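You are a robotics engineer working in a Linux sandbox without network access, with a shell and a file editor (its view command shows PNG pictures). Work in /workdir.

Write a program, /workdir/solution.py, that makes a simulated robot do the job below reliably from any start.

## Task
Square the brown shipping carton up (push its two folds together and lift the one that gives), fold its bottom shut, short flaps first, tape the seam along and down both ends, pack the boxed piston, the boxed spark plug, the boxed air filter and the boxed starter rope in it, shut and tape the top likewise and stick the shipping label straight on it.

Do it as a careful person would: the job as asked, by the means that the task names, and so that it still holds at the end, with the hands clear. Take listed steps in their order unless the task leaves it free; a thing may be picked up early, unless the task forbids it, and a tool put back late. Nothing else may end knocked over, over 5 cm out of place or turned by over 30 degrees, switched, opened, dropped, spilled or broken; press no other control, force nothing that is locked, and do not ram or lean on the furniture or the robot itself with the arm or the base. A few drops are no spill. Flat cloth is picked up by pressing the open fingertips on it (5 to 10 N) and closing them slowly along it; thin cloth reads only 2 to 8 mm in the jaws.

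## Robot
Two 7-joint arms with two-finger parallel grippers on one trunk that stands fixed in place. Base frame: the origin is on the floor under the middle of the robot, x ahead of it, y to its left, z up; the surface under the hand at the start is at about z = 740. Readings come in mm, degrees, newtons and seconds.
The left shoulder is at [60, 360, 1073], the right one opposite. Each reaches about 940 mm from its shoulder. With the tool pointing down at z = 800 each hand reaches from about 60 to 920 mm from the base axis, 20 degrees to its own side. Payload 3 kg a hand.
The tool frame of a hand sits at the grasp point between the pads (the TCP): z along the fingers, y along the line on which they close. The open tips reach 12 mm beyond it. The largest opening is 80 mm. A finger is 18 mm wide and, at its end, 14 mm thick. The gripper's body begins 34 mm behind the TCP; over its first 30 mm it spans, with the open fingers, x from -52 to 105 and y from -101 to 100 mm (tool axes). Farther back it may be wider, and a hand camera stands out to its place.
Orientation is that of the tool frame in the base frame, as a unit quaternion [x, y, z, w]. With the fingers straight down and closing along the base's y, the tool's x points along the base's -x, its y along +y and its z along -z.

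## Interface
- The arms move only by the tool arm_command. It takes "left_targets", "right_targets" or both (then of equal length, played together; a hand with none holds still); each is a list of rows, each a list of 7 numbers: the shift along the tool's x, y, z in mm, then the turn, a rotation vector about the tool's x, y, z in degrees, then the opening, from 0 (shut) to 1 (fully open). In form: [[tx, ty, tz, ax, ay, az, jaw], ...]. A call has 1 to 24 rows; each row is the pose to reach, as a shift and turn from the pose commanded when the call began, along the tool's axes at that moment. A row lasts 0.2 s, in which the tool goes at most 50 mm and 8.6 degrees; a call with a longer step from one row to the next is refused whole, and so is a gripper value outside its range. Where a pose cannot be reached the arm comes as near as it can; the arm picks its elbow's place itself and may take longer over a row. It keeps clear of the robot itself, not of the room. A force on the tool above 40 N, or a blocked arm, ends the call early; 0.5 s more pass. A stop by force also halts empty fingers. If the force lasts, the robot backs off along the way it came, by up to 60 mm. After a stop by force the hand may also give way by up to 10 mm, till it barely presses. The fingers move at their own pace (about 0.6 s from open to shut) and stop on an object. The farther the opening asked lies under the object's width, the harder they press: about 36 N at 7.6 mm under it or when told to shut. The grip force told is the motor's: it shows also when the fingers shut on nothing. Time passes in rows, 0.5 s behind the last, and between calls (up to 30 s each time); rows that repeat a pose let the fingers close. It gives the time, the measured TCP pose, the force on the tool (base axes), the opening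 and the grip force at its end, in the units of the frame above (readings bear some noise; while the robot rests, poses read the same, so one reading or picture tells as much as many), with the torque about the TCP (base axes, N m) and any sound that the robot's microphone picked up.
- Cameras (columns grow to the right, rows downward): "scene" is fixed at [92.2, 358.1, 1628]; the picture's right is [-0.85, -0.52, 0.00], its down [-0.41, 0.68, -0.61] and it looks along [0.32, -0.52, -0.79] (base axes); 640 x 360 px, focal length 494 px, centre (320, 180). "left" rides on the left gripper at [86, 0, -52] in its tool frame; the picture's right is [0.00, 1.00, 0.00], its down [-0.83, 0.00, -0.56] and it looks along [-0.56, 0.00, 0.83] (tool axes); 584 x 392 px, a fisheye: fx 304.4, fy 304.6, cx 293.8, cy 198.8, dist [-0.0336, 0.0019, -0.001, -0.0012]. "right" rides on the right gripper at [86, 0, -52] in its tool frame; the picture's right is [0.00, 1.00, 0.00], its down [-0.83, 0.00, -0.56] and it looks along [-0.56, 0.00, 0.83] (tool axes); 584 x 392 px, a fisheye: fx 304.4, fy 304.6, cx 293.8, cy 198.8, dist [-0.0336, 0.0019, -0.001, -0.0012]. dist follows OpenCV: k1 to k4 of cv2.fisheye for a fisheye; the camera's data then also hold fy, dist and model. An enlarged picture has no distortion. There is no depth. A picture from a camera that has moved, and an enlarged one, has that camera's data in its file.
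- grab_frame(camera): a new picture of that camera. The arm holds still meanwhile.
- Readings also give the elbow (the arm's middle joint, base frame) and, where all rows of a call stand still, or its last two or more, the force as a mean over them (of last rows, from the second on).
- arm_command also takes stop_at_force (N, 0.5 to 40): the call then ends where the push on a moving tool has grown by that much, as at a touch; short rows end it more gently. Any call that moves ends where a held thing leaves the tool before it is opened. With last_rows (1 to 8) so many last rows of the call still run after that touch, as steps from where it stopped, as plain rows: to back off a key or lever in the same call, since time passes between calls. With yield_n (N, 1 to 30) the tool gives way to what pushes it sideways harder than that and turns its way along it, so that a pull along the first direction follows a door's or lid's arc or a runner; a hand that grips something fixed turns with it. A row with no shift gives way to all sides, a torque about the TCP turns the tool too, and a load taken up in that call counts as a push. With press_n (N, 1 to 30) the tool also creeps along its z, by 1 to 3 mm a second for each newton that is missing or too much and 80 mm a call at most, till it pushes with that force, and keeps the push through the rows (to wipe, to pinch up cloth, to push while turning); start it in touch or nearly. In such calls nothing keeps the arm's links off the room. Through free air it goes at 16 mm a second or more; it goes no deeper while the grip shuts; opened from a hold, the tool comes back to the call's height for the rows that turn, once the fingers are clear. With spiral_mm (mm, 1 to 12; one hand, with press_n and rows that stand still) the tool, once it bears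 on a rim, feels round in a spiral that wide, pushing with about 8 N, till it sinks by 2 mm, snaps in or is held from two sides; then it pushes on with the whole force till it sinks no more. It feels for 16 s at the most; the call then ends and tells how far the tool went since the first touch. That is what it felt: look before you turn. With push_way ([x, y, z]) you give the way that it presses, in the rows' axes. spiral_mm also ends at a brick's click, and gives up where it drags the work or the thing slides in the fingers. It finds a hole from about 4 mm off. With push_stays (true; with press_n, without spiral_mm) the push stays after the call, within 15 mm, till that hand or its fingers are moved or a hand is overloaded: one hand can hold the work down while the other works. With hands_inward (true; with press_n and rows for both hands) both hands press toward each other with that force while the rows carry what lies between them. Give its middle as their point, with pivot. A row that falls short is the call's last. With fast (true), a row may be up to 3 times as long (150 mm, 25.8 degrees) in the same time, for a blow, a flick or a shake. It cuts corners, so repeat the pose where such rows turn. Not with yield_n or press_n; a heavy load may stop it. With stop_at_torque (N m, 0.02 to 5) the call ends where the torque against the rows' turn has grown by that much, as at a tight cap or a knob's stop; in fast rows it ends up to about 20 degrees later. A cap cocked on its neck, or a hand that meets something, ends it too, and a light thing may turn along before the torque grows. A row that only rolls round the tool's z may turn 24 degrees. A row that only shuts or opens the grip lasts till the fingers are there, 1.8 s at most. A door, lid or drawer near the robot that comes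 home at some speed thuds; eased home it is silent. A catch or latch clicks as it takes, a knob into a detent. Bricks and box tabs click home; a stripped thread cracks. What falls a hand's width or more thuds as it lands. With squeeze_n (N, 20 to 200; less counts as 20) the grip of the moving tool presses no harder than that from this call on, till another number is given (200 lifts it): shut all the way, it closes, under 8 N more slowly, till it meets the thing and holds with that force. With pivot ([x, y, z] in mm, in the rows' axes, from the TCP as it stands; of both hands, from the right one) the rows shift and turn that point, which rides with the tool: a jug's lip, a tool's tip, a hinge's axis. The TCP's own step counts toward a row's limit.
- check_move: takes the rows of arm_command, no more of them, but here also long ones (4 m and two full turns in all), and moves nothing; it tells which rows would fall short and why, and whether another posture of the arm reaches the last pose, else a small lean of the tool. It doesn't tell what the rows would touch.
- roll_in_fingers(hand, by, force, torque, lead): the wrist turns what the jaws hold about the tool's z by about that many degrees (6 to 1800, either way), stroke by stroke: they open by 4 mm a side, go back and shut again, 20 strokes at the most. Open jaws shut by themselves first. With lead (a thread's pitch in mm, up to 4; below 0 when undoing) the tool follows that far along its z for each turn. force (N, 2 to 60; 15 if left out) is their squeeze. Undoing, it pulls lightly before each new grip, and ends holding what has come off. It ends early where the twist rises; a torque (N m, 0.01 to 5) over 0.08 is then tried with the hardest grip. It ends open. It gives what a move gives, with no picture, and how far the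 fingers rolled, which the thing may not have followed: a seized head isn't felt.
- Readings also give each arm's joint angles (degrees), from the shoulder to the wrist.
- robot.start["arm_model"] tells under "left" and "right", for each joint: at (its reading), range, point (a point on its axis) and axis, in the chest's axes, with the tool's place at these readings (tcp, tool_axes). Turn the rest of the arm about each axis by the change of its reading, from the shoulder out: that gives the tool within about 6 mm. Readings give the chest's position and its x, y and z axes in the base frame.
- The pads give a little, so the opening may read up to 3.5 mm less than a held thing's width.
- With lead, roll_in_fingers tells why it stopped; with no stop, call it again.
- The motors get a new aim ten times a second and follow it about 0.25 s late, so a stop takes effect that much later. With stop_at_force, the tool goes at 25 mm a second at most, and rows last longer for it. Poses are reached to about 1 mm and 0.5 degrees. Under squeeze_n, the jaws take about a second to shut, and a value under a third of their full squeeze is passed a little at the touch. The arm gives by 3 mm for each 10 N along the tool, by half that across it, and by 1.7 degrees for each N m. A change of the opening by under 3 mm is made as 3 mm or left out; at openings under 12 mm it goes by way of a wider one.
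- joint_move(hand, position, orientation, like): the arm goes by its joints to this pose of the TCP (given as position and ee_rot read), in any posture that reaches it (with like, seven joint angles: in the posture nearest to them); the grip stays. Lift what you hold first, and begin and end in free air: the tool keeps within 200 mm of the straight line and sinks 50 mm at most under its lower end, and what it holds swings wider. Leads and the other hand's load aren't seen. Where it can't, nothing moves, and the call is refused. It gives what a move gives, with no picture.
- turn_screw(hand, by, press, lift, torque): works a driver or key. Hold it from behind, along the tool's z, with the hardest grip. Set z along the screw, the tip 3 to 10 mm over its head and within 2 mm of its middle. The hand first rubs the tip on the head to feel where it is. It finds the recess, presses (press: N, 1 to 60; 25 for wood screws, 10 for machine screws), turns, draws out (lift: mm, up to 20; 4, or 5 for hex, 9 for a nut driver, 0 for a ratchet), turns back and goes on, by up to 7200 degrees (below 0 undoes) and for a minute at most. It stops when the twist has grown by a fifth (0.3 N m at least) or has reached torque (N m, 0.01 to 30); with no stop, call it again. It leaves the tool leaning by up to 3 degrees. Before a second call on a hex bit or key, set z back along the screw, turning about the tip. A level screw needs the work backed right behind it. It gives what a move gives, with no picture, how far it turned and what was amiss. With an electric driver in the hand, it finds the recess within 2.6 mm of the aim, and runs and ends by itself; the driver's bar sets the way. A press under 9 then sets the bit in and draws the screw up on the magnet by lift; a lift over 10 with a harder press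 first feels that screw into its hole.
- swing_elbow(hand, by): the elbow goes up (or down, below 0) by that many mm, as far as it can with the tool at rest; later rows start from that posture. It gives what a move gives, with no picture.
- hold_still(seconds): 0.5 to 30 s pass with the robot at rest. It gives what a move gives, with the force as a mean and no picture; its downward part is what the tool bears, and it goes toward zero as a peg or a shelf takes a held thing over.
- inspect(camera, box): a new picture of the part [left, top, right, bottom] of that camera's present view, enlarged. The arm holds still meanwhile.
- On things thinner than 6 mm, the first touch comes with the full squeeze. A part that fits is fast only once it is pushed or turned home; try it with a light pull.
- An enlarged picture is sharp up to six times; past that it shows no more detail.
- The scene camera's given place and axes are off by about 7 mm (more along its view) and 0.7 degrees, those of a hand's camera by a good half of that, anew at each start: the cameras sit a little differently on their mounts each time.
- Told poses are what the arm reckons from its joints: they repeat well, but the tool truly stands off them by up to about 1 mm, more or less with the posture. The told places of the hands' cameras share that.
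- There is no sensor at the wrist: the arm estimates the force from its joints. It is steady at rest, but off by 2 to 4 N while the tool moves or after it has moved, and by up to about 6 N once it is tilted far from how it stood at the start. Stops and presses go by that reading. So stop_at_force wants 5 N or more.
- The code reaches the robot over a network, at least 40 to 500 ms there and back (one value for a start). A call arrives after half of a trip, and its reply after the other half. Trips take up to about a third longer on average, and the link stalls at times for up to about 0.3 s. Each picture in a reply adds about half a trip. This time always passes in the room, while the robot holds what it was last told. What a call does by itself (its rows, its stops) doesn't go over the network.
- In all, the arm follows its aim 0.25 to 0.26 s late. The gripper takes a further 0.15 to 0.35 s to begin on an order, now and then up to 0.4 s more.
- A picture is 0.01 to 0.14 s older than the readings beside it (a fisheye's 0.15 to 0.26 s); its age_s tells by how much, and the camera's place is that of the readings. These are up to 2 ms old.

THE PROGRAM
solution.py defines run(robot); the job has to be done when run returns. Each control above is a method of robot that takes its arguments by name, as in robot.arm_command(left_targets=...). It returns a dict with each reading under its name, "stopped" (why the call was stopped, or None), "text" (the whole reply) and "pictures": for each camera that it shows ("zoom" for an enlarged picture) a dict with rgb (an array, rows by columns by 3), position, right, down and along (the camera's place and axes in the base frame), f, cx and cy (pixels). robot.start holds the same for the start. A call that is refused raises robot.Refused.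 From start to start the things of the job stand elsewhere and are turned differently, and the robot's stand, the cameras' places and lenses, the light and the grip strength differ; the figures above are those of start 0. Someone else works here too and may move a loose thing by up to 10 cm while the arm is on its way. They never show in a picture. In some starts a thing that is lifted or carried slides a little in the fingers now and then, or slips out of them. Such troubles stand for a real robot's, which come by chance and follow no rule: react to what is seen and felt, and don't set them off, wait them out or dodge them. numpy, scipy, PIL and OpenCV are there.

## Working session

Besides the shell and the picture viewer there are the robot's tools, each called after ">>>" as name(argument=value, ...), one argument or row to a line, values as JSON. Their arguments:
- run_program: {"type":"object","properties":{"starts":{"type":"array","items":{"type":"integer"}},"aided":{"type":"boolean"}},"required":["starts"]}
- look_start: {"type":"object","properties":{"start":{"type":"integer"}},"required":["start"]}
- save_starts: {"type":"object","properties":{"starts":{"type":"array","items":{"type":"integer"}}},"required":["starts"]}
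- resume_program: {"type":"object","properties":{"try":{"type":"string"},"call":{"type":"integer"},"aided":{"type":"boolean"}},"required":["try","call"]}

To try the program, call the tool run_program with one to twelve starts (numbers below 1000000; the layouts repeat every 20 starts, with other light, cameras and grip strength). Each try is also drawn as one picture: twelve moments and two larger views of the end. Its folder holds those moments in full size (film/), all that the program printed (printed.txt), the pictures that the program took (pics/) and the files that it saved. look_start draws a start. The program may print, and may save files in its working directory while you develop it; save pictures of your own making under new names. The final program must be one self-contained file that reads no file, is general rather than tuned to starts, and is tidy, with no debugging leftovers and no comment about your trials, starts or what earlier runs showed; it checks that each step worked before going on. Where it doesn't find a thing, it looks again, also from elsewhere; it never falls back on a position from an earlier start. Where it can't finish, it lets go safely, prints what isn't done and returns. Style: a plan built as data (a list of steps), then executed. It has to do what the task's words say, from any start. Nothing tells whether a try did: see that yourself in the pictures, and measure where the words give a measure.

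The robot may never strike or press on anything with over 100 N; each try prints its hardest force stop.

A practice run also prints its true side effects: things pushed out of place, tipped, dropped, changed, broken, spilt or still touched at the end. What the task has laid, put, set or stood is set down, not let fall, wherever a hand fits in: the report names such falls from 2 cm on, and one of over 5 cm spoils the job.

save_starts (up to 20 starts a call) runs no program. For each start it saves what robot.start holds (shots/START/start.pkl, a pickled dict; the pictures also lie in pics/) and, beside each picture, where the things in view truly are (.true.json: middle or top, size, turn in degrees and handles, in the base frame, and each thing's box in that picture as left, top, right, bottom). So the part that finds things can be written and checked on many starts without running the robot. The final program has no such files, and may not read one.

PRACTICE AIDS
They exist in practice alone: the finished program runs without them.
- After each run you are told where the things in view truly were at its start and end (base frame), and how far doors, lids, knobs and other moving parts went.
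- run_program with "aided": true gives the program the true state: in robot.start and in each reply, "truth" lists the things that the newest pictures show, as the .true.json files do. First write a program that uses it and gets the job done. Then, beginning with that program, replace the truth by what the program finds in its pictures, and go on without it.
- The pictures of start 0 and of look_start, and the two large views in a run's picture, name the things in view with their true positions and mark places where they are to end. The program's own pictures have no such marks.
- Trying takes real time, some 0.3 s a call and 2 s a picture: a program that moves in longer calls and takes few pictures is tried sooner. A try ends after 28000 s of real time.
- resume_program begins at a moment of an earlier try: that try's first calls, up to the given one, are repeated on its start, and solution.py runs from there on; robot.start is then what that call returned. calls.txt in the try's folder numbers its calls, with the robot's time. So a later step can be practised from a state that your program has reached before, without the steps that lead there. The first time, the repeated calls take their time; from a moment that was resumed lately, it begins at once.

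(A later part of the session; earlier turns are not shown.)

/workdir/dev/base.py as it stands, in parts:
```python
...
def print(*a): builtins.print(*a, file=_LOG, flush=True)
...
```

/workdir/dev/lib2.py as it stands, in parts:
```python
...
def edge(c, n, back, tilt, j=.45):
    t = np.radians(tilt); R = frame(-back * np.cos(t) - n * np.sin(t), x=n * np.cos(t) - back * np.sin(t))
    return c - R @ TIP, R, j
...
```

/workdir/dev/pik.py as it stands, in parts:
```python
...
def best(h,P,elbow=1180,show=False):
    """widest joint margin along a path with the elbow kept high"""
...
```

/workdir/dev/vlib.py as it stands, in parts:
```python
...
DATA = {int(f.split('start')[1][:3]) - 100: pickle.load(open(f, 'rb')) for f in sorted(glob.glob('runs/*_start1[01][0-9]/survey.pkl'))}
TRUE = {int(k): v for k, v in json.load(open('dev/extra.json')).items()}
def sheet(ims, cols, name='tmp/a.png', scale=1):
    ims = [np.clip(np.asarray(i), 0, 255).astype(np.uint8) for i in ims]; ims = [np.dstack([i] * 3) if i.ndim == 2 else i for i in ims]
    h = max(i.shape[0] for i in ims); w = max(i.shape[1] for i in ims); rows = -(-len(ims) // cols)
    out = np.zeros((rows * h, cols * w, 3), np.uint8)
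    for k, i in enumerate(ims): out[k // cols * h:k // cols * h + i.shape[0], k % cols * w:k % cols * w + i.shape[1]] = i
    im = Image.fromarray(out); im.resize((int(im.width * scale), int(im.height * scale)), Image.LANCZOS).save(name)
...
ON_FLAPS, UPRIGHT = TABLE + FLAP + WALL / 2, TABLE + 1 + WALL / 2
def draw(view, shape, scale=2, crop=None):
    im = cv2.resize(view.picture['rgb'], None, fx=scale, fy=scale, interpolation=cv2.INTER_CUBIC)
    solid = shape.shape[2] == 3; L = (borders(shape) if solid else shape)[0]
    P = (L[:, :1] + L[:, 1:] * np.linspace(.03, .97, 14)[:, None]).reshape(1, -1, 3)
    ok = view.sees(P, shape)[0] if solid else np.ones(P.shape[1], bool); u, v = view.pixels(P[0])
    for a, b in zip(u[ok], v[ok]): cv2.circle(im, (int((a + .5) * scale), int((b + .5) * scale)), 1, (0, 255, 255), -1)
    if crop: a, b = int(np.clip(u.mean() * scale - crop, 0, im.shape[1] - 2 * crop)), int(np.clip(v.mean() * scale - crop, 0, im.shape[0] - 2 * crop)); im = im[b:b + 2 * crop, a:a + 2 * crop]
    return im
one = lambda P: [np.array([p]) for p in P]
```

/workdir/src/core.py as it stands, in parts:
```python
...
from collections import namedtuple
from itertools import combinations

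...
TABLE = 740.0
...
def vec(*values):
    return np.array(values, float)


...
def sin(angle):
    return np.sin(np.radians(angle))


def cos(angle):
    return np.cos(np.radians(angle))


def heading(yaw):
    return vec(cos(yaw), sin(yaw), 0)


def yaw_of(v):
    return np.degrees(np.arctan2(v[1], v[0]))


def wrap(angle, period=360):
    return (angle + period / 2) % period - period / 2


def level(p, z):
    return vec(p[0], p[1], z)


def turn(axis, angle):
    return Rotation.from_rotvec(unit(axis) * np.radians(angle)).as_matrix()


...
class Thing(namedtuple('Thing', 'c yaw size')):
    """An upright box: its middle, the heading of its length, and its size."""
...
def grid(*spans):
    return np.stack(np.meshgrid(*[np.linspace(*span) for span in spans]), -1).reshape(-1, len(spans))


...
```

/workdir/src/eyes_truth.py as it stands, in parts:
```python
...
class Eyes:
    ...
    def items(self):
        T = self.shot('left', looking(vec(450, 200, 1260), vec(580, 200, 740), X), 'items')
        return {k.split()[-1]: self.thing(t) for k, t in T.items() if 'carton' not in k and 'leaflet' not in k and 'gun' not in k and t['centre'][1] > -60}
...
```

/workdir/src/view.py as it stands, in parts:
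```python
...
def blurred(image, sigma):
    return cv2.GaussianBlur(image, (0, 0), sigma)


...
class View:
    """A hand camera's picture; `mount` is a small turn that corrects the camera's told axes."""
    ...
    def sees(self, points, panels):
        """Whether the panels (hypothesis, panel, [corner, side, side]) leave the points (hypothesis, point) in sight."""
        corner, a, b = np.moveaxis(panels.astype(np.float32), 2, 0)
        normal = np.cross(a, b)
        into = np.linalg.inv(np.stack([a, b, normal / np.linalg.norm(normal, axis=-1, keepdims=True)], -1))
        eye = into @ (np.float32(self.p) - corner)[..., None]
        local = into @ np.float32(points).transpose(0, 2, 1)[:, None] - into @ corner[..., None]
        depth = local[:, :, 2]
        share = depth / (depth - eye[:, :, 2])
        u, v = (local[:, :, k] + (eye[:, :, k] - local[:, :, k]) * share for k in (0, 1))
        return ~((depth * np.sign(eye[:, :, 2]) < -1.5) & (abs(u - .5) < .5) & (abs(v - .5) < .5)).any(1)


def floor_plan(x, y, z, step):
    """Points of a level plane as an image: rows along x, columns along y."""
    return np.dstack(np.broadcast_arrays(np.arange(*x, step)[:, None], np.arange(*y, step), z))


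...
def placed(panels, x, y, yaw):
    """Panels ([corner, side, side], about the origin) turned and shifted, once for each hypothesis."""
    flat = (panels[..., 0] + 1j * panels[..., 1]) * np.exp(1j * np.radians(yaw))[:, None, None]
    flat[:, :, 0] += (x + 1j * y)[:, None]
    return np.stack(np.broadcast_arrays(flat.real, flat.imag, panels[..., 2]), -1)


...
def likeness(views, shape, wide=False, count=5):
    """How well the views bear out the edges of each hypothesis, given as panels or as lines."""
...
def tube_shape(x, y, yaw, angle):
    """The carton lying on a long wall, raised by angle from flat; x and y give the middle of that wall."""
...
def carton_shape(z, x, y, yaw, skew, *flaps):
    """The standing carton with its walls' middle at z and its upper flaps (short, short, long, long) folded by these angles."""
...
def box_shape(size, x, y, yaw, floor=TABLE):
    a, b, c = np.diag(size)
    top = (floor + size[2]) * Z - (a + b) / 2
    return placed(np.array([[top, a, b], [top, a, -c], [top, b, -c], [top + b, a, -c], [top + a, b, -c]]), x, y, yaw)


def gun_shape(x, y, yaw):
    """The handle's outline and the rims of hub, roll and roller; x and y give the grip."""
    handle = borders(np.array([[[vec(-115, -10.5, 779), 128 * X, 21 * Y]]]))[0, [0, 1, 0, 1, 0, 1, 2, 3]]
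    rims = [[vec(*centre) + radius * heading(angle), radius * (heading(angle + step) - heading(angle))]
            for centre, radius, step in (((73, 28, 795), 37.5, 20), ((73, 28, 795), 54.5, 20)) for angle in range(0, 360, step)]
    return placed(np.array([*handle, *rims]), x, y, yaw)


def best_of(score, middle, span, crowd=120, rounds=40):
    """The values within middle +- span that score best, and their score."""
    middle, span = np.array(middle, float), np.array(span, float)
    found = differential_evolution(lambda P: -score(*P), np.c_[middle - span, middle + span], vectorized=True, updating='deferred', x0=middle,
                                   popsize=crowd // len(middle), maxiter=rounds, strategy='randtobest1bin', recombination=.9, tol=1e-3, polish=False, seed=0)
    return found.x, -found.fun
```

```bash
cd /workdir && cat > src/find.py <<'E'
BOXES = {'piston': (vec(52, 52, 56), 353, .08), 'spark plug': (vec(86, 26, 26), 281, .3),       # size, hue, least strength of colour
         'air filter': (vec(80, 54, 34), 135, .12), 'starter rope': (vec(75, 50, 30), 214, .08)}
LABEL, LABEL_HEIGHT = vec(76, 114, 0), 815.0
LEFT_SIDE, RIGHT_SIDE, MIDDLE = ((200, 860), (-120, 470)), ((250, 850), (-700, -250)), ((250, 800), (-450, 100))


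def ramp(values, low, high):
    return np.clip((values - low) / (high - low), 0, 1)


def hued(view, hue, least):
    colour = (view.tone[..., 1] + .115 + 1j * (view.tone[..., 2] - .255)) * np.complex64(np.exp(-1j * np.radians(hue)))
    return ramp(colour.real - 2.5 * abs(colour.imag), least, least + .12)


def brown(view):
    return ramp(view.tone[..., 1], .02, .05) * ramp(view.tone[..., 1], .26, .18) * ramp(view.tone[..., 2], .1, .04)


def not_wood(view):
    return ramp(np.hypot(view.tone[..., 1], view.tone[..., 2]), .1, .2)


def white(view):
    return ramp(view.tone[..., 0], .15, .35) * ramp(np.hypot(view.tone[..., 1] + .115, view.tone[..., 2] - .255), .16, .1)


def dark(view):
    return ramp(view.tone[..., 0], -.1, -.3) * ramp(view.tone[..., 2], .15, .22) * ramp(view.tone[..., 2], .5, .4)


def share(views, paint):
    """A function that tells how strongly the views show this paint at given points."""
    images = [np.dstack([paint(view) * view.usable, view.usable]).astype(np.float32) for view in views]

    def at(points):
        total = sum(view.at(image, points) for view, image in zip(views, images))
        return total[..., 0] / np.maximum(total[..., 1], 1)
    return at


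def densest(region, z, *paints):
    """Where in a level region these paints (share, radius) gather most."""
    plan = floor_plan(*region, z, 4)
    heat = np.prod([blurred(paint(plan), radius / 4) for paint, radius in paints], 0)
    return plan.reshape(-1, 3)[heat.argmax(), :2]


def covered(paint, panels):
    corner, a, b = np.moveaxis(panels[:, :, :, None], 2, 0)
    u, v = grid((.12, .88, 3), (.12, .88, 3)).T[..., None]
    return paint((corner + u * a + v * b).reshape(len(panels), -1, 3)).mean(1)


def fit(views, shape, middle, span, paint=None):
    """The values (x, y, yaw, ...) within middle +- span for which the shape best matches the views, and how well it does."""
    def score(wide):
        def of(*values):
            form = shape(*values)
            return likeness(views, form, wide) + (covered(paint, form) / 2 if paint else 0)
        return of

    rough, _ = best_of(score(True), middle, span, 30 * len(span), 30)
    fine, _ = best_of(score(False), rough, np.minimum(span, [5, 5, 3] + [6] * (len(span) - 3)), 15 * len(span), 25)
    return fine, likeness(views, shape(*fine[:, None]))[0]


def find_flat(views):
    paint = share(views, brown)
    middle = densest(MIDDLE, TABLE + 10, (paint, 90))

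    def shape(x, y, yaw):
        return tube_shape(x - 85 * cos(yaw), y - 85 * sin(yaw), yaw, 0 * x + 2)

    (x, y, yaw), score = fit(views, shape, [*middle, 280], [60, 60, 90], paint)
    return Thing(vec(x, y, TABLE + 5), yaw, vec(410, 272, 10)), score, shape(*one((x, y, yaw)))


def find_gun(views):
    red = share(views, lambda view: hued(view, 354, .2))
    hub = densest(RIGHT_SIDE, 795, (red, 25), (share(views, lambda view: hued(view, 300, .3)), 40))
    yaw = max(range(-180, 180, 4), key=lambda yaw: red((level(hub, 779) + grid((-180, -70, 12), (-32, -24, 2), (0, 0, 1)) @ turn(Z, yaw).T)[None]).mean())
    grip = level(hub, 0) - turn(Z, yaw) @ vec(73, 28, 0)
    (x, y, yaw), score = fit(views, gun_shape, [*grip[:2], yaw], [20, 20, 8])
    return Thing(vec(x, y, 769), yaw, np.zeros(3)), score, gun_shape(*one((x, y, yaw)))


def find_box(views, name):
    size, *colour = BOXES[name]
    middle = densest(LEFT_SIDE, TABLE + 30, (share(views, lambda view: hued(view, *colour)), 14))
    paint, options = share(views, not_wood), []
    for k, sides in enumerate((size, size[[0, 2, 1]], size[[1, 2, 0]])):
        if not any(abs(sides[2] - option[1].size[2]) < 5 for option in options):
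            (x, y, yaw), score = fit(views, partial(box_shape, sides), [*middle, 0], [28, 28, 95], paint)
            options.append((score - .05 * (k > 0), Thing(vec(x, y, TABLE + sides[2] / 2), yaw, sides)))
    score, box = max(options, key=lambda option: option[0])
    return box, score, box_shape(box.size, *one((*box.c[:2], box.yaw))), [round(o[0], 2) for o in options]


def find_label(views):
    paper, feeder = share(views, white), share(views, dark)
    middle = densest(LEFT_SIDE, LABEL_HEIGHT, (paper, 25), (feeder, 35))

    def shape(x, y, yaw):
        return placed(np.array([[LABEL_HEIGHT * Z - LABEL / 2, LABEL[0] * X, LABEL[1] * Y]]), x, y, yaw)

    (x, y, yaw), score = fit(views, shape, [*middle, -90], [45, 45, 95], paper)
    label = Thing(vec(x, y, LABEL_HEIGHT), yaw, LABEL)
    rim = grid((-45, 45, 9), (64, 78, 3), (0, 0, 1))
    yaw = max((yaw, yaw + 180), key=lambda yaw: feeder((label.c + rim @ turn(Z, yaw).T)[None]).mean())
    return label._replace(yaw=yaw), score, shape(*one((x, y, yaw)))


def find_edge(views):
    """The x of the table's near edge."""
    plan = floor_plan((120, 600), (-700, 400), TABLE, 2)
    wood = share(views, lambda view: ramp(view.tone[..., 0], -.5, -.3) * ramp(view.tone[..., 2], .16, .1))(plan).mean(1)
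    return plan[np.argmax(wood[8:] - wood[:-8] + wood[6:-2] - wood[2:-6] + wood[5:-3] - wood[3:-5]) + 4, 0, 0]
E
sed -i 's/^from itertools import combinations/from functools import partial\nfrom itertools import combinations/' src/core.py
cat > dev/v6.py <<'E'
exec(open('dev/vlib.py').read()); exec(open('src/view.py').read()); exec(open('src/find.py').read())
M=pickle.load(open('tmp/mounts.pkl','rb'))
np.set_printoptions(precision=1)
ims=[]
for n in ([int(a) for a in sys.argv[1:]] or range(20)):
    T=TRUE[n]; V={k:View(DATA[n][k][0],M[n,k[0]]) for k in DATA[n] if k!='scene'}; t0=time.time()
    def err(th,c,yaw,per=360): return f'{np.r_[(th.c-c)[:2],wrap(th.yaw-yaw,per)]}'
    c=T['brown shipping carton']; f,s,sh=find_flat([V['rw']]); o=f'{n:2d} e{find_edge([V["rw"],V["lw"]])-T["red tape gun"]["centre"][0]:.0f} flat {err(f,vec(*c["centre"])+85*heading(c["yaw"]),c["yaw"])} {s:.2f}'
    g=T['red tape gun']; f,s,sh=find_gun([V['rw']]); o+=f' gun {err(f,vec(*g["centre"])+turn(Z,2)@vec(-37.1,-16.9,0),2)} {s:.2f}'
    L=[V['lw'],V['lc0']]
    t=T['shipping label']; f,s,sh=find_label([V['lw'],V['ln']]); o+=f' lab {err(f,t["centre"],t["yaw"])} {s:.2f}\n    '
    for nm in BOXES:
        t=T['boxed '+nm]; f,s,sh,al=find_box(L,nm); o+=f' {nm[-4:]} {err(f,t["centre"],t["yaw"],90)}{"" if f.size[2]==t["size"][2] else "!!"} {" ".join(f"{a:.2f}" for a in al)}'
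    print(o, f'{time.time()-t0:.0f}s',flush=True)
E
python3 dev/v6.py
```

```text
 0 e-214 flat [1.3 1.1 0.2] 0.34 gun [-1.8 -1.   0.1] 0.74 lab [-0.3 -1.2  0.2] 0.77
     ston [ 0.1 -0.2 -0.6] 0.66 plug [-1.1  0.9  0.4] 0.45 0.09 lter [-0.7 -0.8 -0.5] 0.57 0.34 0.27 rope [-0.9  0.   1.3] 0.60 0.35 0.21 2s
 1 e-214 flat [-97.3 -29.6  89.3] 0.29 gun [ 0.5 -1.6  0.5] 0.71 lab [-1.4 -0.1  1. ] 0.77
     ston [ 0.6 -0.4 -0.9] 0.58 plug [-1.7 -0.5  0.8] 0.39 0.03 lter [-0.6 -0.3  1.2] 0.54 0.39 0.22 rope [-0.3  1.   0.6] 0.66 0.37 0.26 2s
 2 e-214 flat [ 2.  -0.4  0.3] 0.34 gun [ 2.  -4.   1.5] 0.68 lab [-0.6 -0.3  0.2] 0.76
     ston [3.1 0.6 1.1] 0.67 plug [ 3.4 -1.6  0.3] 0.49 -0.07 lter [-0.2 -1.4 -0.2] 0.65 0.42 0.21 rope [ 0.9  1.6 -1.2] 0.56 0.19 0.27 2s
 3 e-216 flat [ 3.  -0.4  0.5] 0.35 gun [ 1.5 -2.8  0.7] 0.73 lab [-1.  -0.   0.2] 0.76
     ston [-0.4 -0.  -1.2] 0.66 plug [-0.9  1.   0.7] 0.46 0.14 lter [-0.8 -1.3 -1.4] 0.61 0.46 0.24 rope [-0.8  0.2  0.4] 0.60 0.25 0.19 2s
 4 e-214 flat [ 2.3 -1.7 -0. ] 0.33 gun [-0.9  0.8  0.6] 0.72 lab [-0.2 -1.7  0.4] 0.72
     ston [ 0.1 -0.6 -0.5] 0.64 plug [ 1.  -1.1 -1. ] 0.38 -0.03 lter [ 1.7 -2.4  0.1] 0.62 0.35 0.36 rope [ 1.5 -0.5 -0.1] 0.60 0.27 0.23 2s
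 5 e-216 flat [-105.1  -19.4   89.4] 0.30 gun [ 2.2 -5.2  1.1] 0.71 lab [-1.7 -1.  -0.4] 0.76
     ston [ 0.6  1.3 -1. ] 0.62 plug [ 15.2  37.9 -20.9] 0.24 0.05 lter [-0.2 -0.7 -1. ] 0.60 0.36 0.19 rope [ 0.1 -0.5 -0.7] 0.67 0.42 0.36 3s
 6 e-214 flat [1.9 1.4 0.2] 0.34 gun [0.5 1.3 0.8] 0.73 lab [-1.6 -0.6  0.1] 0.73
     ston [-0.6  1.3  1.2] 0.62 plug [-0.3  1.  -1.3] 0.41 0.03 lter [-0.2 -1.1 -0.5] 0.67 0.53 0.28 rope [ 0.  -1.3  0.1] 0.53 0.18 0.28 3s
 7 e-216 flat [0.9 0.5 0. ] 0.30 gun [-11.4  13.8   1.2] 0.42 lab [-6.1  1.6  1. ] 0.76
     ston [-0.3  0.5 -0.4] 0.60 plug [-3.1 -0.8  1.3] 0.44 0.06 lter [-1.6  1.5  1.4] 0.58 0.38 0.33 rope [-6.4  1.2  1.8] 0.50 0.21 0.18 3s
 8 e-214 flat [ 0.5 -1.6  0.1] 0.32 gun [1.9 0.5 1.1] 0.72 lab [ 0.2 -2.4  0.5] 0.75
     ston [ 1.2 -1.3  0.7] 0.67 plug [-0.1 -1.2 -0.2] 0.48 0.13 lter [ 0.6 -2.   0.3] 0.62 0.41 0.27 rope [ 0.6 -0.7  0.4] 0.65 0.38 0.23 3s
 9 e-218 flat [ 1.7 -1.5 -0.1] 0.34 gun [-2.6 -1.9 -0.2] 0.72 lab [ 1.4 -4.  -1.6] 0.73
     ston [ 0.9 -1.4  1.3] 0.56 plug [-2.3 30.3 -6.7]!! 0.12 0.14 lter [ 0.5 -4.  -0.8] 0.56 0.35 0.29 rope [-0.9 -3.1  1.5] 0.53 0.27 0.31 2s
10 e-216 flat [-2.2  1.6 -0.8] 0.36 gun [-0.  -3.1  0.1] 0.75 lab [-1.4  2.   0.4] 0.77
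     ston [-0.7  0.2 -1.1] 0.62 plug [-0.8  0.1 -0.2] 0.42 0.24 lter [-1.1  0.5  0.1] 0.57 0.37 0.27 rope [-0.9  0.8  1.5] 0.63 0.35 0.32 2s
11 e-214 flat [-49.3 151.7  -0.6] 0.14 gun [-0.9  2.2  0.3] 0.73 lab [ 2.6  1.1 -0.1] 0.68
     ston [ 3.1 -6.3  0.3] 0.65 plug [-0.3  0.1 -0.9] 0.49 0.03 lter [4.1 2.5 0.2] 0.64 0.59 0.23 rope [ 2.  -0.3 -0.3] 0.57 0.30 0.29 3s
12 e-214 flat [0.9 0.8 0.1] 0.36 gun [-0.4  1.7  0.3] 0.74 lab [-0.8  1.  -0.2] 0.75
     ston [ 0.6  1.7 -0.3] 0.61 plug [ 0.4  0.3 -0.8] 0.44 0.10 lter [ 1.1 -0.4 -1.5] 0.60 0.34 0.36 rope [ 0.3  0.2 -0.1] 0.64 0.36 0.25 3s
13 e-216 flat [ 0.1 -1.9  0.2] 0.34 gun [-2.1 -0.9  0.2] 0.72 lab [-2.3 -1.   0.5] 0.77
     ston [-0.4 -0.9 -0.2] 0.64 plug [-0.3 -0.9 -0.6] 0.48 -0.03 lter [-0.5 -1.3 -1.1] 0.59 0.33 0.27 rope [-1.1 -1.1 -0.6] 0.62 0.33 0.27 3s
14 e-214 flat [89.6 -2.7  0.2] 0.15 gun [0.7 1.1 0.9] 0.71 lab [ 2.   0.3 -0.1] 0.74
     ston [-0.4 -0.1 -0.7] 0.63 plug [ 0.1  1.6 -0.3] 0.50 0.16 lter [ 0.3 -0.9 -0.4] 0.59 0.48 0.29 rope [ 0.3 -0.  -0.9] 0.56 0.18 0.32 3s
15 e-212 flat [2.4 1.2 0.7] 0.32 gun [0.6 1.9 1. ] 0.72 lab [-3.3  0.7 -0.3] 0.77
     ston [ 3.4  1.8 -2. ] 0.58 plug [-2.1 -0.4  1.4] 0.48 -0.04 lter [ 0.3 -0.2  1.5] 0.60 0.41 0.28 rope [1.1 3.5 0.7] 0.61 0.30 0.27 2s
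16 e-214 flat [-1.2  0.9 -0.2] 0.33 gun [-0.3  3.2  0.7] 0.70 lab [-1.9 -2.3 -0.4] 0.71
     ston [-1.1  1.1 -1. ] 0.65 plug [-1.6  0.   1.3] 0.50 -0.01 lter [ 0.1 -0.8 -1.1] 0.59 0.53 0.33 rope [-1.1 -0.5  1.8] 0.58 0.33 0.25 3s
17 e-214 flat [ 0.5 -0.7  0.8] 0.35 gun [-2.1  1.   0.8] 0.72 lab [-1.   0.5  1. ] 0.77
     ston [ 0.3 -0.3  0. ] 0.60 plug [-1.2 -0.2  1.2] 0.47 0.05 lter [-1.5  0.1  0.3] 0.64 0.50 0.21 rope [-0.6  0.3  0.9] 0.58 0.27 0.30 3s
18 e-216 flat [0.7 0.2 0.2] 0.31 gun [-2.3  1.9  0.3] 0.73 lab [ 1.7 -2.7  0.3] 0.76
     ston [-1.2 -1.4 -0.3] 0.63 plug [-1.5 -0.9 -1.1] 0.48 0.17 lter [ 2.4 -1.4 -1.6] 0.68 0.37 0.37 rope [ 0.6 -3.  -0.6] 0.59 0.29 0.32 3s
19 e-216 flat [0.9 0.8 0.9] 0.33 gun [-0.9  2.4  0.8] 0.74 lab [-2.9 -1.2  0.4] 0.75
     ston [-1.3 -0.9  0.8] 0.60 plug [-1.  -1.1 -0. ] 0.44 0.17 lter [-1.1 -2.2  0.2] 0.63 0.45 0.20 rope [-0.8 -1.3 -0.1] 0.54 0.21 0.25 2s<string>:73: RuntimeWarning: divide by zero encountered in divide
```

```bash
cd /workdir && python3 - <<'E'
s=open('src/view.py').read()
i=s.index('def best_of('); 
s=s[:i]+'''def best_of(score, middle, span, trials, rounds):
    """The values within middle +- span that score best."""
    middle, span = np.array(middle, float), np.array(span, float)
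    crowd = middle + span * np.random.default_rng(0).uniform(-1, 1, (trials // 100, 100, len(span)))
    scores = np.concatenate([score(*batch.T) for batch in crowd])
    crowd = np.vstack([middle, np.vstack(crowd)[np.argsort(-scores)[:12 * len(span)]]])
    return differential_evolution(lambda P: -score(*P), np.c_[middle - span, middle + span], init=crowd, maxiter=rounds, strategy='randtobest1bin',
                                  recombination=.9, tol=1e-3, polish=False, vectorized=True, updating='deferred', seed=0).x
'''
s=s.replace("share = depth / (depth - eye[:, :, 2])","share = depth / (depth - eye[:, :, 2] + 1e-3)")
open('src/view.py','w').write(s)
s=open('src/find.py').read()
s=s.replace("rough, _ = best_of(score(True), middle, span, 30 * len(span), 30)","rough = best_of(score(True), middle, span, 3000, 10 * len(span))").replace("fine, _ = best_of(score(False), rough, np.minimum(span, [5, 5, 3] + [6] * (len(span) - 3)), 15 * len(span), 25)","fine = best_of(score(False), rough, np.minimum(span, [5, 5, 3] + [6] * (len(span) - 3)), 200, 7 * len(span))")
open('src/find.py','w').write(s)
E
cat > dev/v7.py <<'E'
exec(open('dev/vlib.py').read()); exec(open('src/view.py').read()); exec(open('src/find.py').read())
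M=pickle.load(open('tmp/mounts.pkl','rb'))
V=lambda n,k:View(DATA[n][k][0],M[n,k[0]])
ims=[]
for n in (1,11,14):
    v=V(n,'rw'); f,s,sh=find_flat([v]); print(s); ims.append(draw(v,sh,1))
for n in (1,11,14): ims.append(brown(V(n,'rw'))*255)
for n in (5,9):
    L=[V(n,'lw'),V(n,'lc0')]; f,s,sh,_=find_box(L,'spark plug'); ims+= [draw(v,sh,1) for v in L]+[hued(L[0],281,.3)*255]
sheet(ims,3)
E
python3 dev/v7.py
```

```text
0.3122406
0.13642403
0.15282582
```

View /workdir/tmp/a.png

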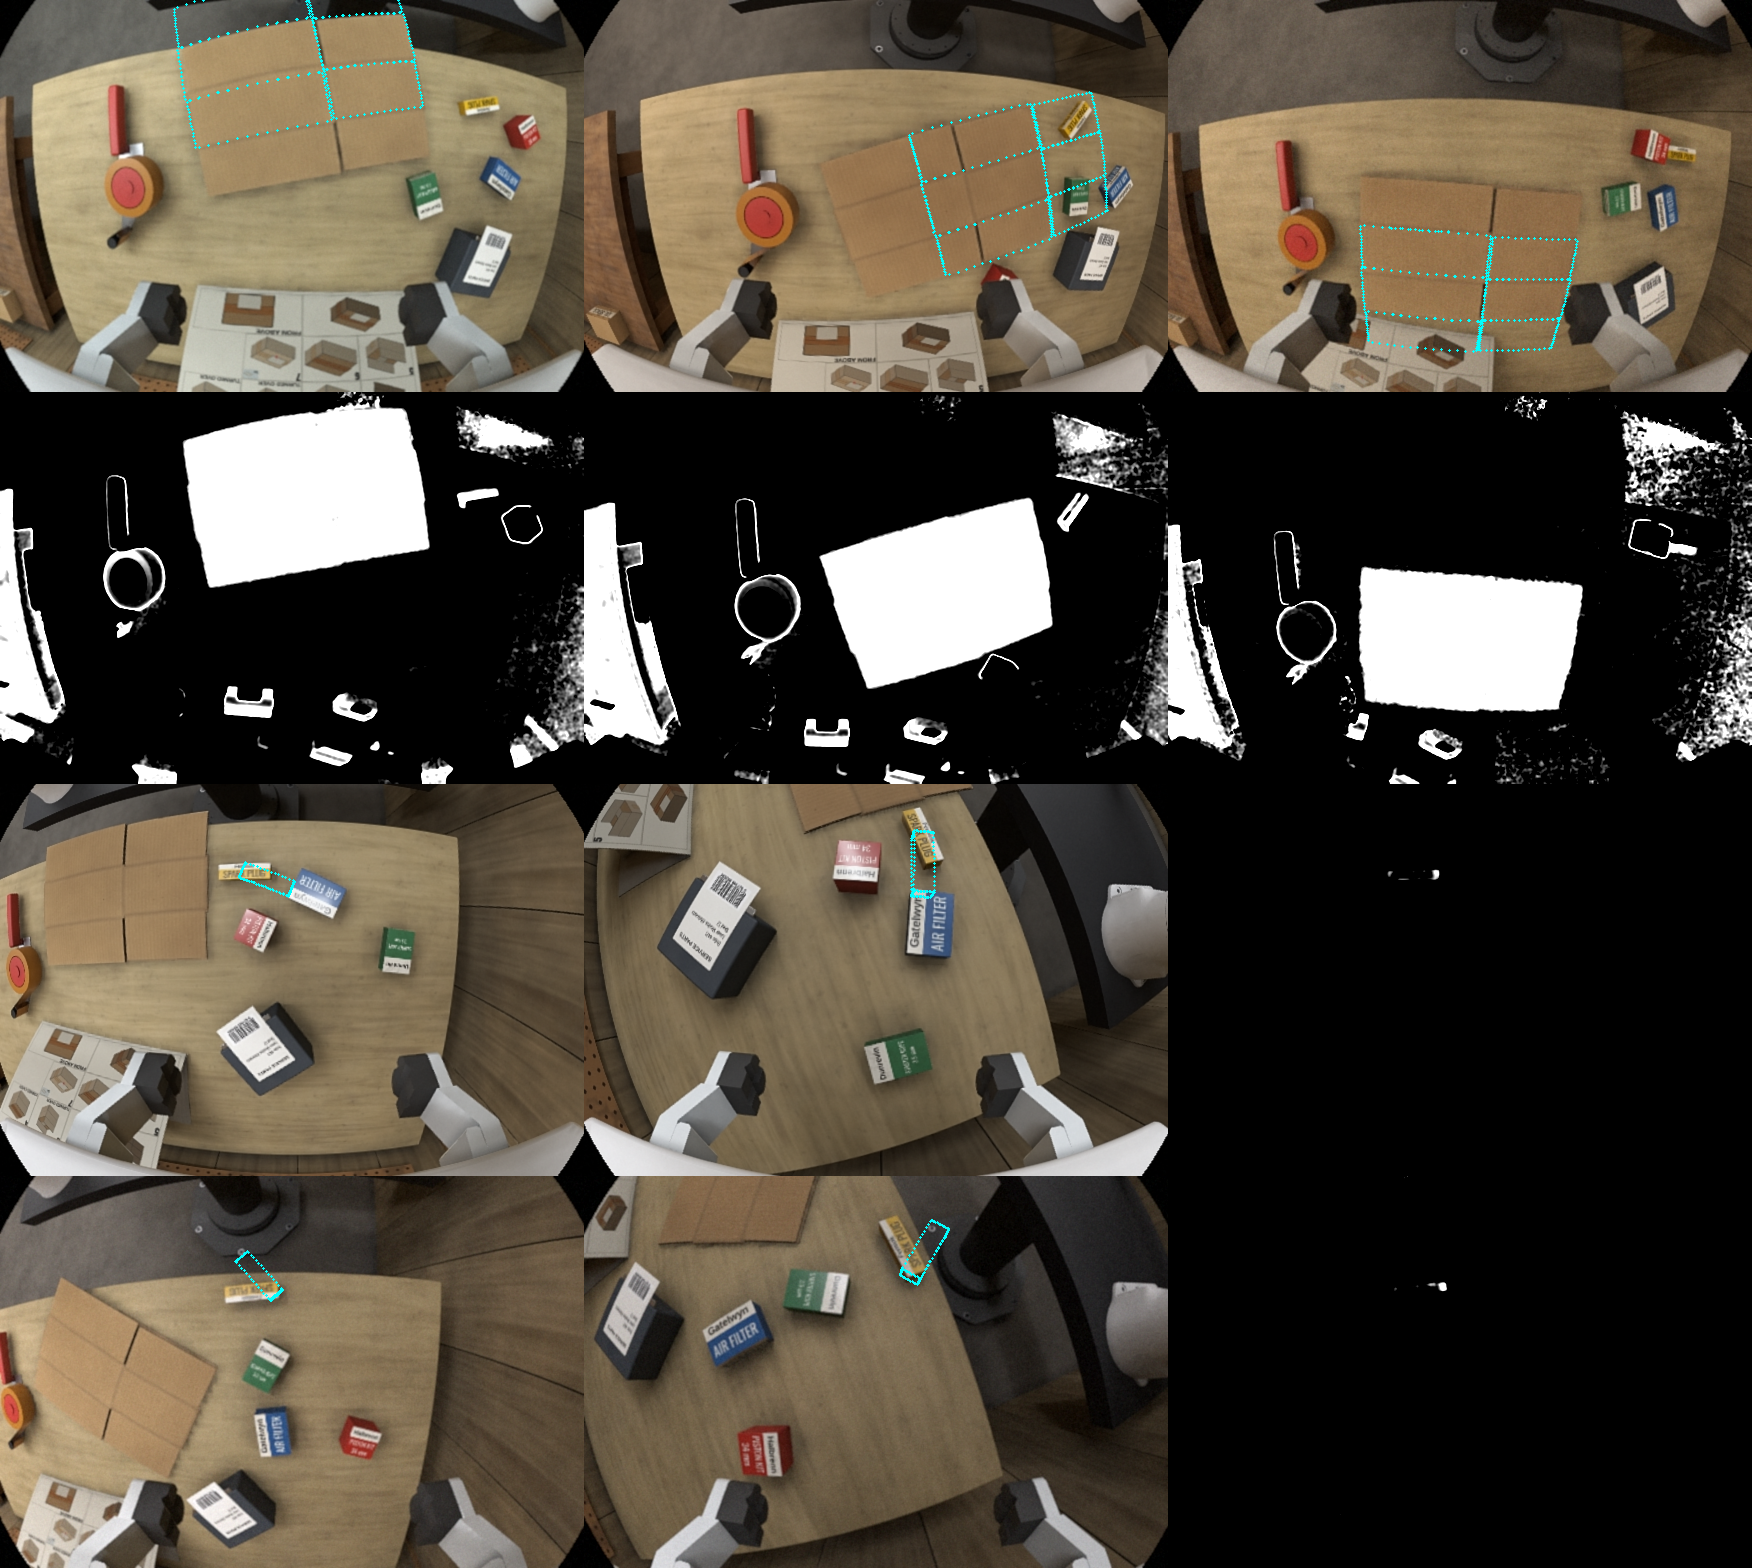

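```bash
cd /workdir && sed -i 's/return cv2.GaussianBlur(image, (0, 0), sigma)/return cv2.GaussianBlur(image, (0, 0), sigma, borderType=cv2.BORDER_CONSTANT)/' src/view.py && python3 - <<'E'
s=open('src/find.py').read()
s=s.replace("[28, 28, 95]","[size.max() / 2 + 8] * 2 + [95]").replace("((250, 800), (-450, 100))","((100, 850), (-550, 200))").replace("281, .3)","281, .25)")
open('src/find.py','w').write(s)
E
(python3 dev/v6.py 0 1 2 3 4 5 6 7 8 9 > tmp/o1 &  python3 dev/v6.py 10 11 12 13 14 15 16 17 18 19 > tmp/o2; wait); cat tmp/o1 tmp/o2 | cut -c1-170
```

```text
 0 e-214 flat [1.7 1.  0.3] 0.34 gun [-1.7 -0.7  0.1] 0.74 lab [-0.3 -1.2  0.2] 0.77
     ston [ 0.1 -0.3 -0.3] 0.66 plug [-1.1  0.8  0.4] 0.45 0.09 lter [-0.9 -0.7 -0.6] 0.57 0.34 0.27 rope [-1.  -0.1  1.4] 0.60 0.35 0.24 3s
 1 e-214 flat [2.3 0.1 0.2] 0.36 gun [ 0.7 -1.9  0.7] 0.71 lab [-1.4 -0.   0.9] 0.77
     ston [ 0.5 -0.3 -1. ] 0.58 plug [-1.9 -0.4  0.6] 0.39 0.12 lter [-0.6 -0.4  1.2] 0.54 0.39 0.22 rope [-0.3  1.1  0.4] 0.66 0.37 0.26 4s
 2 e-214 flat [ 1.8 -0.5  0.3] 0.34 gun [ 1.8 -3.9  1.4] 0.68 lab [-0.9 -0.6  0.8] 0.75
     ston [2.8 0.6 0.8] 0.67 plug [ 3.5 -1.7  0.3] 0.49 -0.08 lter [-0.2 -1.3  0. ] 0.64 0.42 0.21 rope [ 0.9  1.4 -1.2] 0.56 0.19 0.27 4s
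 3 e-216 flat [ 2.9 -0.6  0.4] 0.35 gun [ 1.4 -2.8  0.9] 0.73 lab [-1.1  0.   0.3] 0.76
     ston [-0.4 -0.1 -1.4] 0.66 plug [-0.9  1.1  0.7] 0.46 0.14 lter [-0.9 -1.2 -1.3] 0.61 0.47 0.24 rope [-0.7  0.3  0.3] 0.60 0.20 0.18 4s
 4 e-214 flat [ 2.  -1.7 -0. ] 0.33 gun [-1.   0.8  0.3] 0.72 lab [-0.2 -1.7  0.4] 0.72
     ston [ 0.2 -0.6 -0.6] 0.64 plug [ 1.1 -0.8 -1.3] 0.39 0.08 lter [ 1.6 -2.4  0.1] 0.62 0.35 0.36 rope [ 1.6 -0.5 -0.2] 0.60 0.27 0.23 4s
 5 e-216 flat [ 0.3 -1.3  0.1] 0.33 gun [ 2.1 -5.3  1.2] 0.71 lab [-1.6 -1.2 -0.2] 0.76
     ston [ 0.7  1.3 -1. ] 0.62 plug [0.8 1.1 0.3] 0.45 0.12 lter [ 0.  -0.7 -1. ] 0.61 0.36 0.19 rope [ 0.2 -0.4 -0.7] 0.67 0.42 0.36 4s
 6 e-214 flat [1.9 1.6 0.1] 0.34 gun [0.5 1.2 0.9] 0.73 lab [-1.4 -0.5 -0.1] 0.74
     ston [-0.7  1.3  1.2] 0.62 plug [-0.2  1.  -1.4] 0.41 0.03 lter [-0.3 -1.3 -0.4] 0.67 0.53 0.29 rope [ 0.1 -1.3  0.1] 0.53 0.18 0.28 3s
 7 e-216 flat [0.7 0.5 0. ] 0.30 gun [-11.4  13.8   1.3] 0.42 lab [-6.1  1.7  1.1] 0.77
     ston [-0.3  0.5 -0.5] 0.60 plug [-3.2 -0.9  1.2] 0.44 0.06 lter [-1.4  1.4  1.6] 0.58 0.37 0.33 rope [-6.3  1.3  1.7] 0.50 0.21 0.18 4s
 8 e-214 flat [ 0.1 -1.6  0. ] 0.32 gun [1.9 0.4 1. ] 0.72 lab [-0.1 -2.1  0.6] 0.76
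     ston [ 1.2 -1.4 -0. ] 0.67 plug [-0.1 -1.2 -0.2] 0.48 0.13 lter [ 0.7 -2.   0.2] 0.62 0.41 0.27 rope [ 0.6 -0.8  0.5] 0.65 0.38 0.22 4s
 9 e-218 flat [ 1.4 -1.5  0.1] 0.34 gun [-2.6 -2.1  0.1] 0.72 lab [ 1.8 -3.9 -1.8] 0.74
     ston [ 1.3 -1.   2.6] 0.55 plug [-4.3 -1.6 -1.1] 0.34 0.04 lter [ 0.7 -4.2 -0.8] 0.56 0.35 0.30 rope [-0.7 -3.1  0.8] 0.53 0.27 0.31 4s
10 e-216 flat [-2.   1.8 -0.7] 0.36 gun [-0.  -3.2  0.1] 0.75 lab [-1.3  1.9  0.4] 0.77
     ston [-0.5  0.3 -0.8] 0.62 plug [-0.8  0.3 -0.1] 0.42 0.24 lter [-1.2  0.8 -0. ] 0.58 0.37 0.27 rope [-1.   0.8  1.4] 0.63 0.35 0.32 4s
11 e-214 flat [-0.4 -2.4  0. ] 0.32 gun [-0.8  2.2  0.4] 0.73 lab [ 2.6  1.3 -0. ] 0.68
     ston [ 3.1 -6.3  0.3] 0.65 plug [-0.2  0.  -1. ] 0.49 0.13 lter [4.1 2.5 0.1] 0.64 0.59 0.23 rope [ 1.9 -0.3 -0.2] 0.57 0.30 0.29 4s
12 e-214 flat [1.  1.2 0.1] 0.36 gun [-0.3  1.7  0.3] 0.74 lab [-0.8  0.9 -0.2] 0.75
     ston [ 0.8  1.8 -0.3] 0.61 plug [ 0.5  0.2 -0.6] 0.44 0.19 lter [ 1.  -0.5 -1.5] 0.60 0.33 0.36 rope [ 0.4  0.1 -0. ] 0.64 0.36 0.25 4s
13 e-216 flat [ 0.1 -1.7  0.3] 0.34 gun [-1.9 -1.4  0.7] 0.72 lab [-2.5 -0.8  0.5] 0.77
     ston [-0.4 -0.8  0. ] 0.64 plug [-0.3 -0.8 -0.5] 0.48 0.04 lter [-0.3 -1.1 -1.2] 0.59 0.33 0.26 rope [-1.1 -0.9 -0.7] 0.63 0.33 0.27 5s
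14 e-214 flat [2.2 1.8 1. ] 0.29 gun [0.9 1.3 0.9] 0.71 lab [ 2.   0.2 -0.1] 0.74
     ston [-0.4 -0.1 -0.7] 0.63 plug [ 0.   1.5 -0.4] 0.50 0.16 lter [ 0.2 -0.5 -0.1] 0.58 0.48 0.29 rope [ 0.2 -0.  -0.7] 0.56 0.27 0.32 5s
15 e-212 flat [2.5 1.4 0.6] 0.32 gun [0.8 2.  0.9] 0.72 lab [-3.3  0.8 -0.1] 0.77
     ston [ 3.4  1.8 -2. ] 0.58 plug [-2.1 -0.4  1.4] 0.48 -0.01 lter [ 0.4 -0.   1.7] 0.60 0.41 0.27 rope [1.  3.4 0.5] 0.61 0.30 0.27 3s
16 e-214 flat [-0.7  0.9 -0.3] 0.33 gun [-0.4  3.1  0.7] 0.70 lab [-1.8 -2.5 -0.3] 0.71
     ston [-1.2  1.2 -0.7] 0.65 plug [-1.8 -0.1  1.1] 0.50 0.06 lter [ 0.1 -0.8 -1.1] 0.59 0.53 0.33 rope [-1.1 -0.4  1.6] 0.58 0.33 0.25 4s
17 e-214 flat [ 0.3 -0.5  0.7] 0.35 gun [-1.9  0.8  0.9] 0.72 lab [-0.9  0.5  0.8] 0.77
     ston [ 0.3 -0.3 -0. ] 0.60 plug [-1.1 -0.2  1.2] 0.47 0.05 lter [-1.4  0.1  0.3] 0.64 0.50 0.21 rope [-0.7  0.3  1. ] 0.58 0.22 0.31 4s
18 e-216 flat [ 0.6 -0.1  0.2] 0.31 gun [-2.1  1.8  0.4] 0.73 lab [ 1.6 -2.6  0.3] 0.76
     ston [-1.2 -1.4 -0.3] 0.63 plug [-1.4 -0.8 -1.2] 0.48 0.17 lter [ 2.5 -1.3 -1.7] 0.68 0.37 0.37 rope [ 0.5 -3.  -0.4] 0.59 0.29 0.32 4s
19 e-216 flat [0.6 0.8 0.9] 0.33 gun [-0.9  2.6  0.6] 0.74 lab [-2.9 -1.2  0.4] 0.75
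     ston [-1.3 -0.7  0.7] 0.60 plug [-0.8 -1.2 -0.3] 0.45 0.16 lter [-1.1 -2.1  0.3] 0.63 0.45 0.20 rope [-0.8 -1.3 -0.1] 0.54 0.21 0.25 4s
```

```bash
cd /workdir && cat > dev/v8.py <<'E'
exec(open('dev/vlib.py').read()); exec(open('src/view.py').read()); exec(open('src/find.py').read())
def true_carton(T):
    g = lambda n, k='centre': vec(*T['brown shipping carton' + n][k]) if 'brown shipping carton' + n in T else None
    pairs = [(g(' left wall'), g(' right wall')), (g(''), g(' back wall'))]+[(g(f' {a} {e} flap', 'pivot'), g(f' {b} {e} flap', 'pivot')) for a, b in (('left', 'right'), ('front', 'back')) for e in ('top', 'bottom')]
    cs = [(a + b) / 2 for a, b in pairs if a is not None and b is not None]
    t = T.get('brown shipping carton') or T.get('brown shipping carton inside')
    return np.mean(cs, 0) if cs else vec(*T['brown shipping carton inside']['top']), t['yaw'] if t else next(yaw_of(v['axis']) for k, v in T.items() if 'flap' in k), ' '.join(sorted(''.join(w[0] for w in n.split()[3:]).rstrip('f') + f"={t['now']:.0f}" for n, t in T.items() if 'now' in t and abs(t['now'])>1))
ST={'open':[0,0,0,0],'empty':[0,0,0,0],'one_short':[85,0,0,0],'shorts':[85,85,0,0],'one_long':[85,85,44,0],'longs':[85,85,44,44],'shut':[90,90,90,90]}
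if __name__=='__main__':
  fs=sorted(glob.glob('runs/031_*/v*.pkl'))[5:9]+sorted(glob.glob('runs/041_*/v*shut*.pkl'))[:1]+sorted(glob.glob('runs/044_*/v*empty*.pkl'))[:3:2]+sorted(glob.glob('runs/045_*/v*.pkl'))[:5]
  ims=[]
  for f in fs:
    pic,T,pose=pickle.load(open(f,'rb')); v=View(pic,np.zeros(3)); st=f.split('/')[-1][4:-4]; z=ON_FLAPS if f[5:8] in('031','041') else UPRIGHT
    c,yaw,an=true_carton(T); yaw=243+wrap(yaw-243,90); t=time.time()
    P,s=fit([v],partial(carton_shape,z),[c[0]+8,c[1]-7,yaw+3,0,*ST[st]],[25,25,8,5]+[(12 if a else 7) for a in ST[st]])
    print(st,P[:3]-[*c[:2],yaw],P[3:],round(s,2),an,f'{time.time()-t:.1f}')
    ims.append(draw(v,carton_shape(z,*one(P)),1.5,230))
  sheet(ims,4)
E
python3 dev/v8.py
```

```text
open [ 1.1 -6.  -0.2] [-6.3  1.5  0.4  3.8 -2.4] 0.38 bw=96 lw=84 rw=84 0.8
one_short [ 1.4 -7.1  0.5] [ -2.3 102.3  -1.1   1.7  -2.7] 0.4 bb=-1 bw=92 lw=88 rb=103 rw=88 0.8
shorts [ 4.2 -9.9 -0.2] [-2.7 93.6 90.6 -2.4 -0.2] 0.48 bb=-1 bw=92 fb=-1 ft=1 lb=99 lw=88 rb=85 rw=88 0.7
longs [ 1.1 -7.4 -0.5] [-2.1 84.9 81.8 42.7 41.8] 0.44 bb=43 bw=91 fb=42 ft=2 lb=88 lw=89 rb=88 0.9
shut [ 3.4 -7.4 -1.7] [-2.3 94.  93.5 74.  95.5] 0.35 bb=90 bt=1 bw=92 fb=90 lb=90 lw=88 rb=90 rw=88 0.8
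empty [-5.4 -5.4 -0.6] [ 0.8  1.6 -2.2  7.4 -5. ] 0.35 bt=1 bw=92 lw=88 rw=88 0.7
empty [-6.2 -3.2 -0.9] [ 2.1 -0.1 -0.6  7.3 -0.5] 0.35 bw=92 lw=88 rw=88 0.7
open [-6.   0.8 -0.6] [ 1.9  0.1 -0.5  7.4 -1.2] 0.34 bw=92 lw=88 rw=88 0.5
one_short [-3.9 -3.9  0.7] [ 1.1 81.2 -0.8  6.  -5.4] 0.4 bw=92 lw=88 rt=85 rw=88 0.7
shorts [ 2.2 -9.7 -0.6] [ 4.5 98.9 92.9  0.   0.6] 0.47 bw=92 ft=-1 lt=85 lw=88 rt=84 rw=88 0.6
one_long [-0.4 -6.5 -0.2] [ 1.  83.8 84.3 47.4 -3.3] 0.43 bt=44 bw=91 ft=-1 lt=86 lw=89 rt=87 rw=89 0.9
longs [ 0.6 -8.1 -0.7] [ 0.2 79.9 81.6 45.  42.3] 0.4 bt=44 bw=91 ft=44 lt=87 lw=89 rt=87 rw=89 0.6
```

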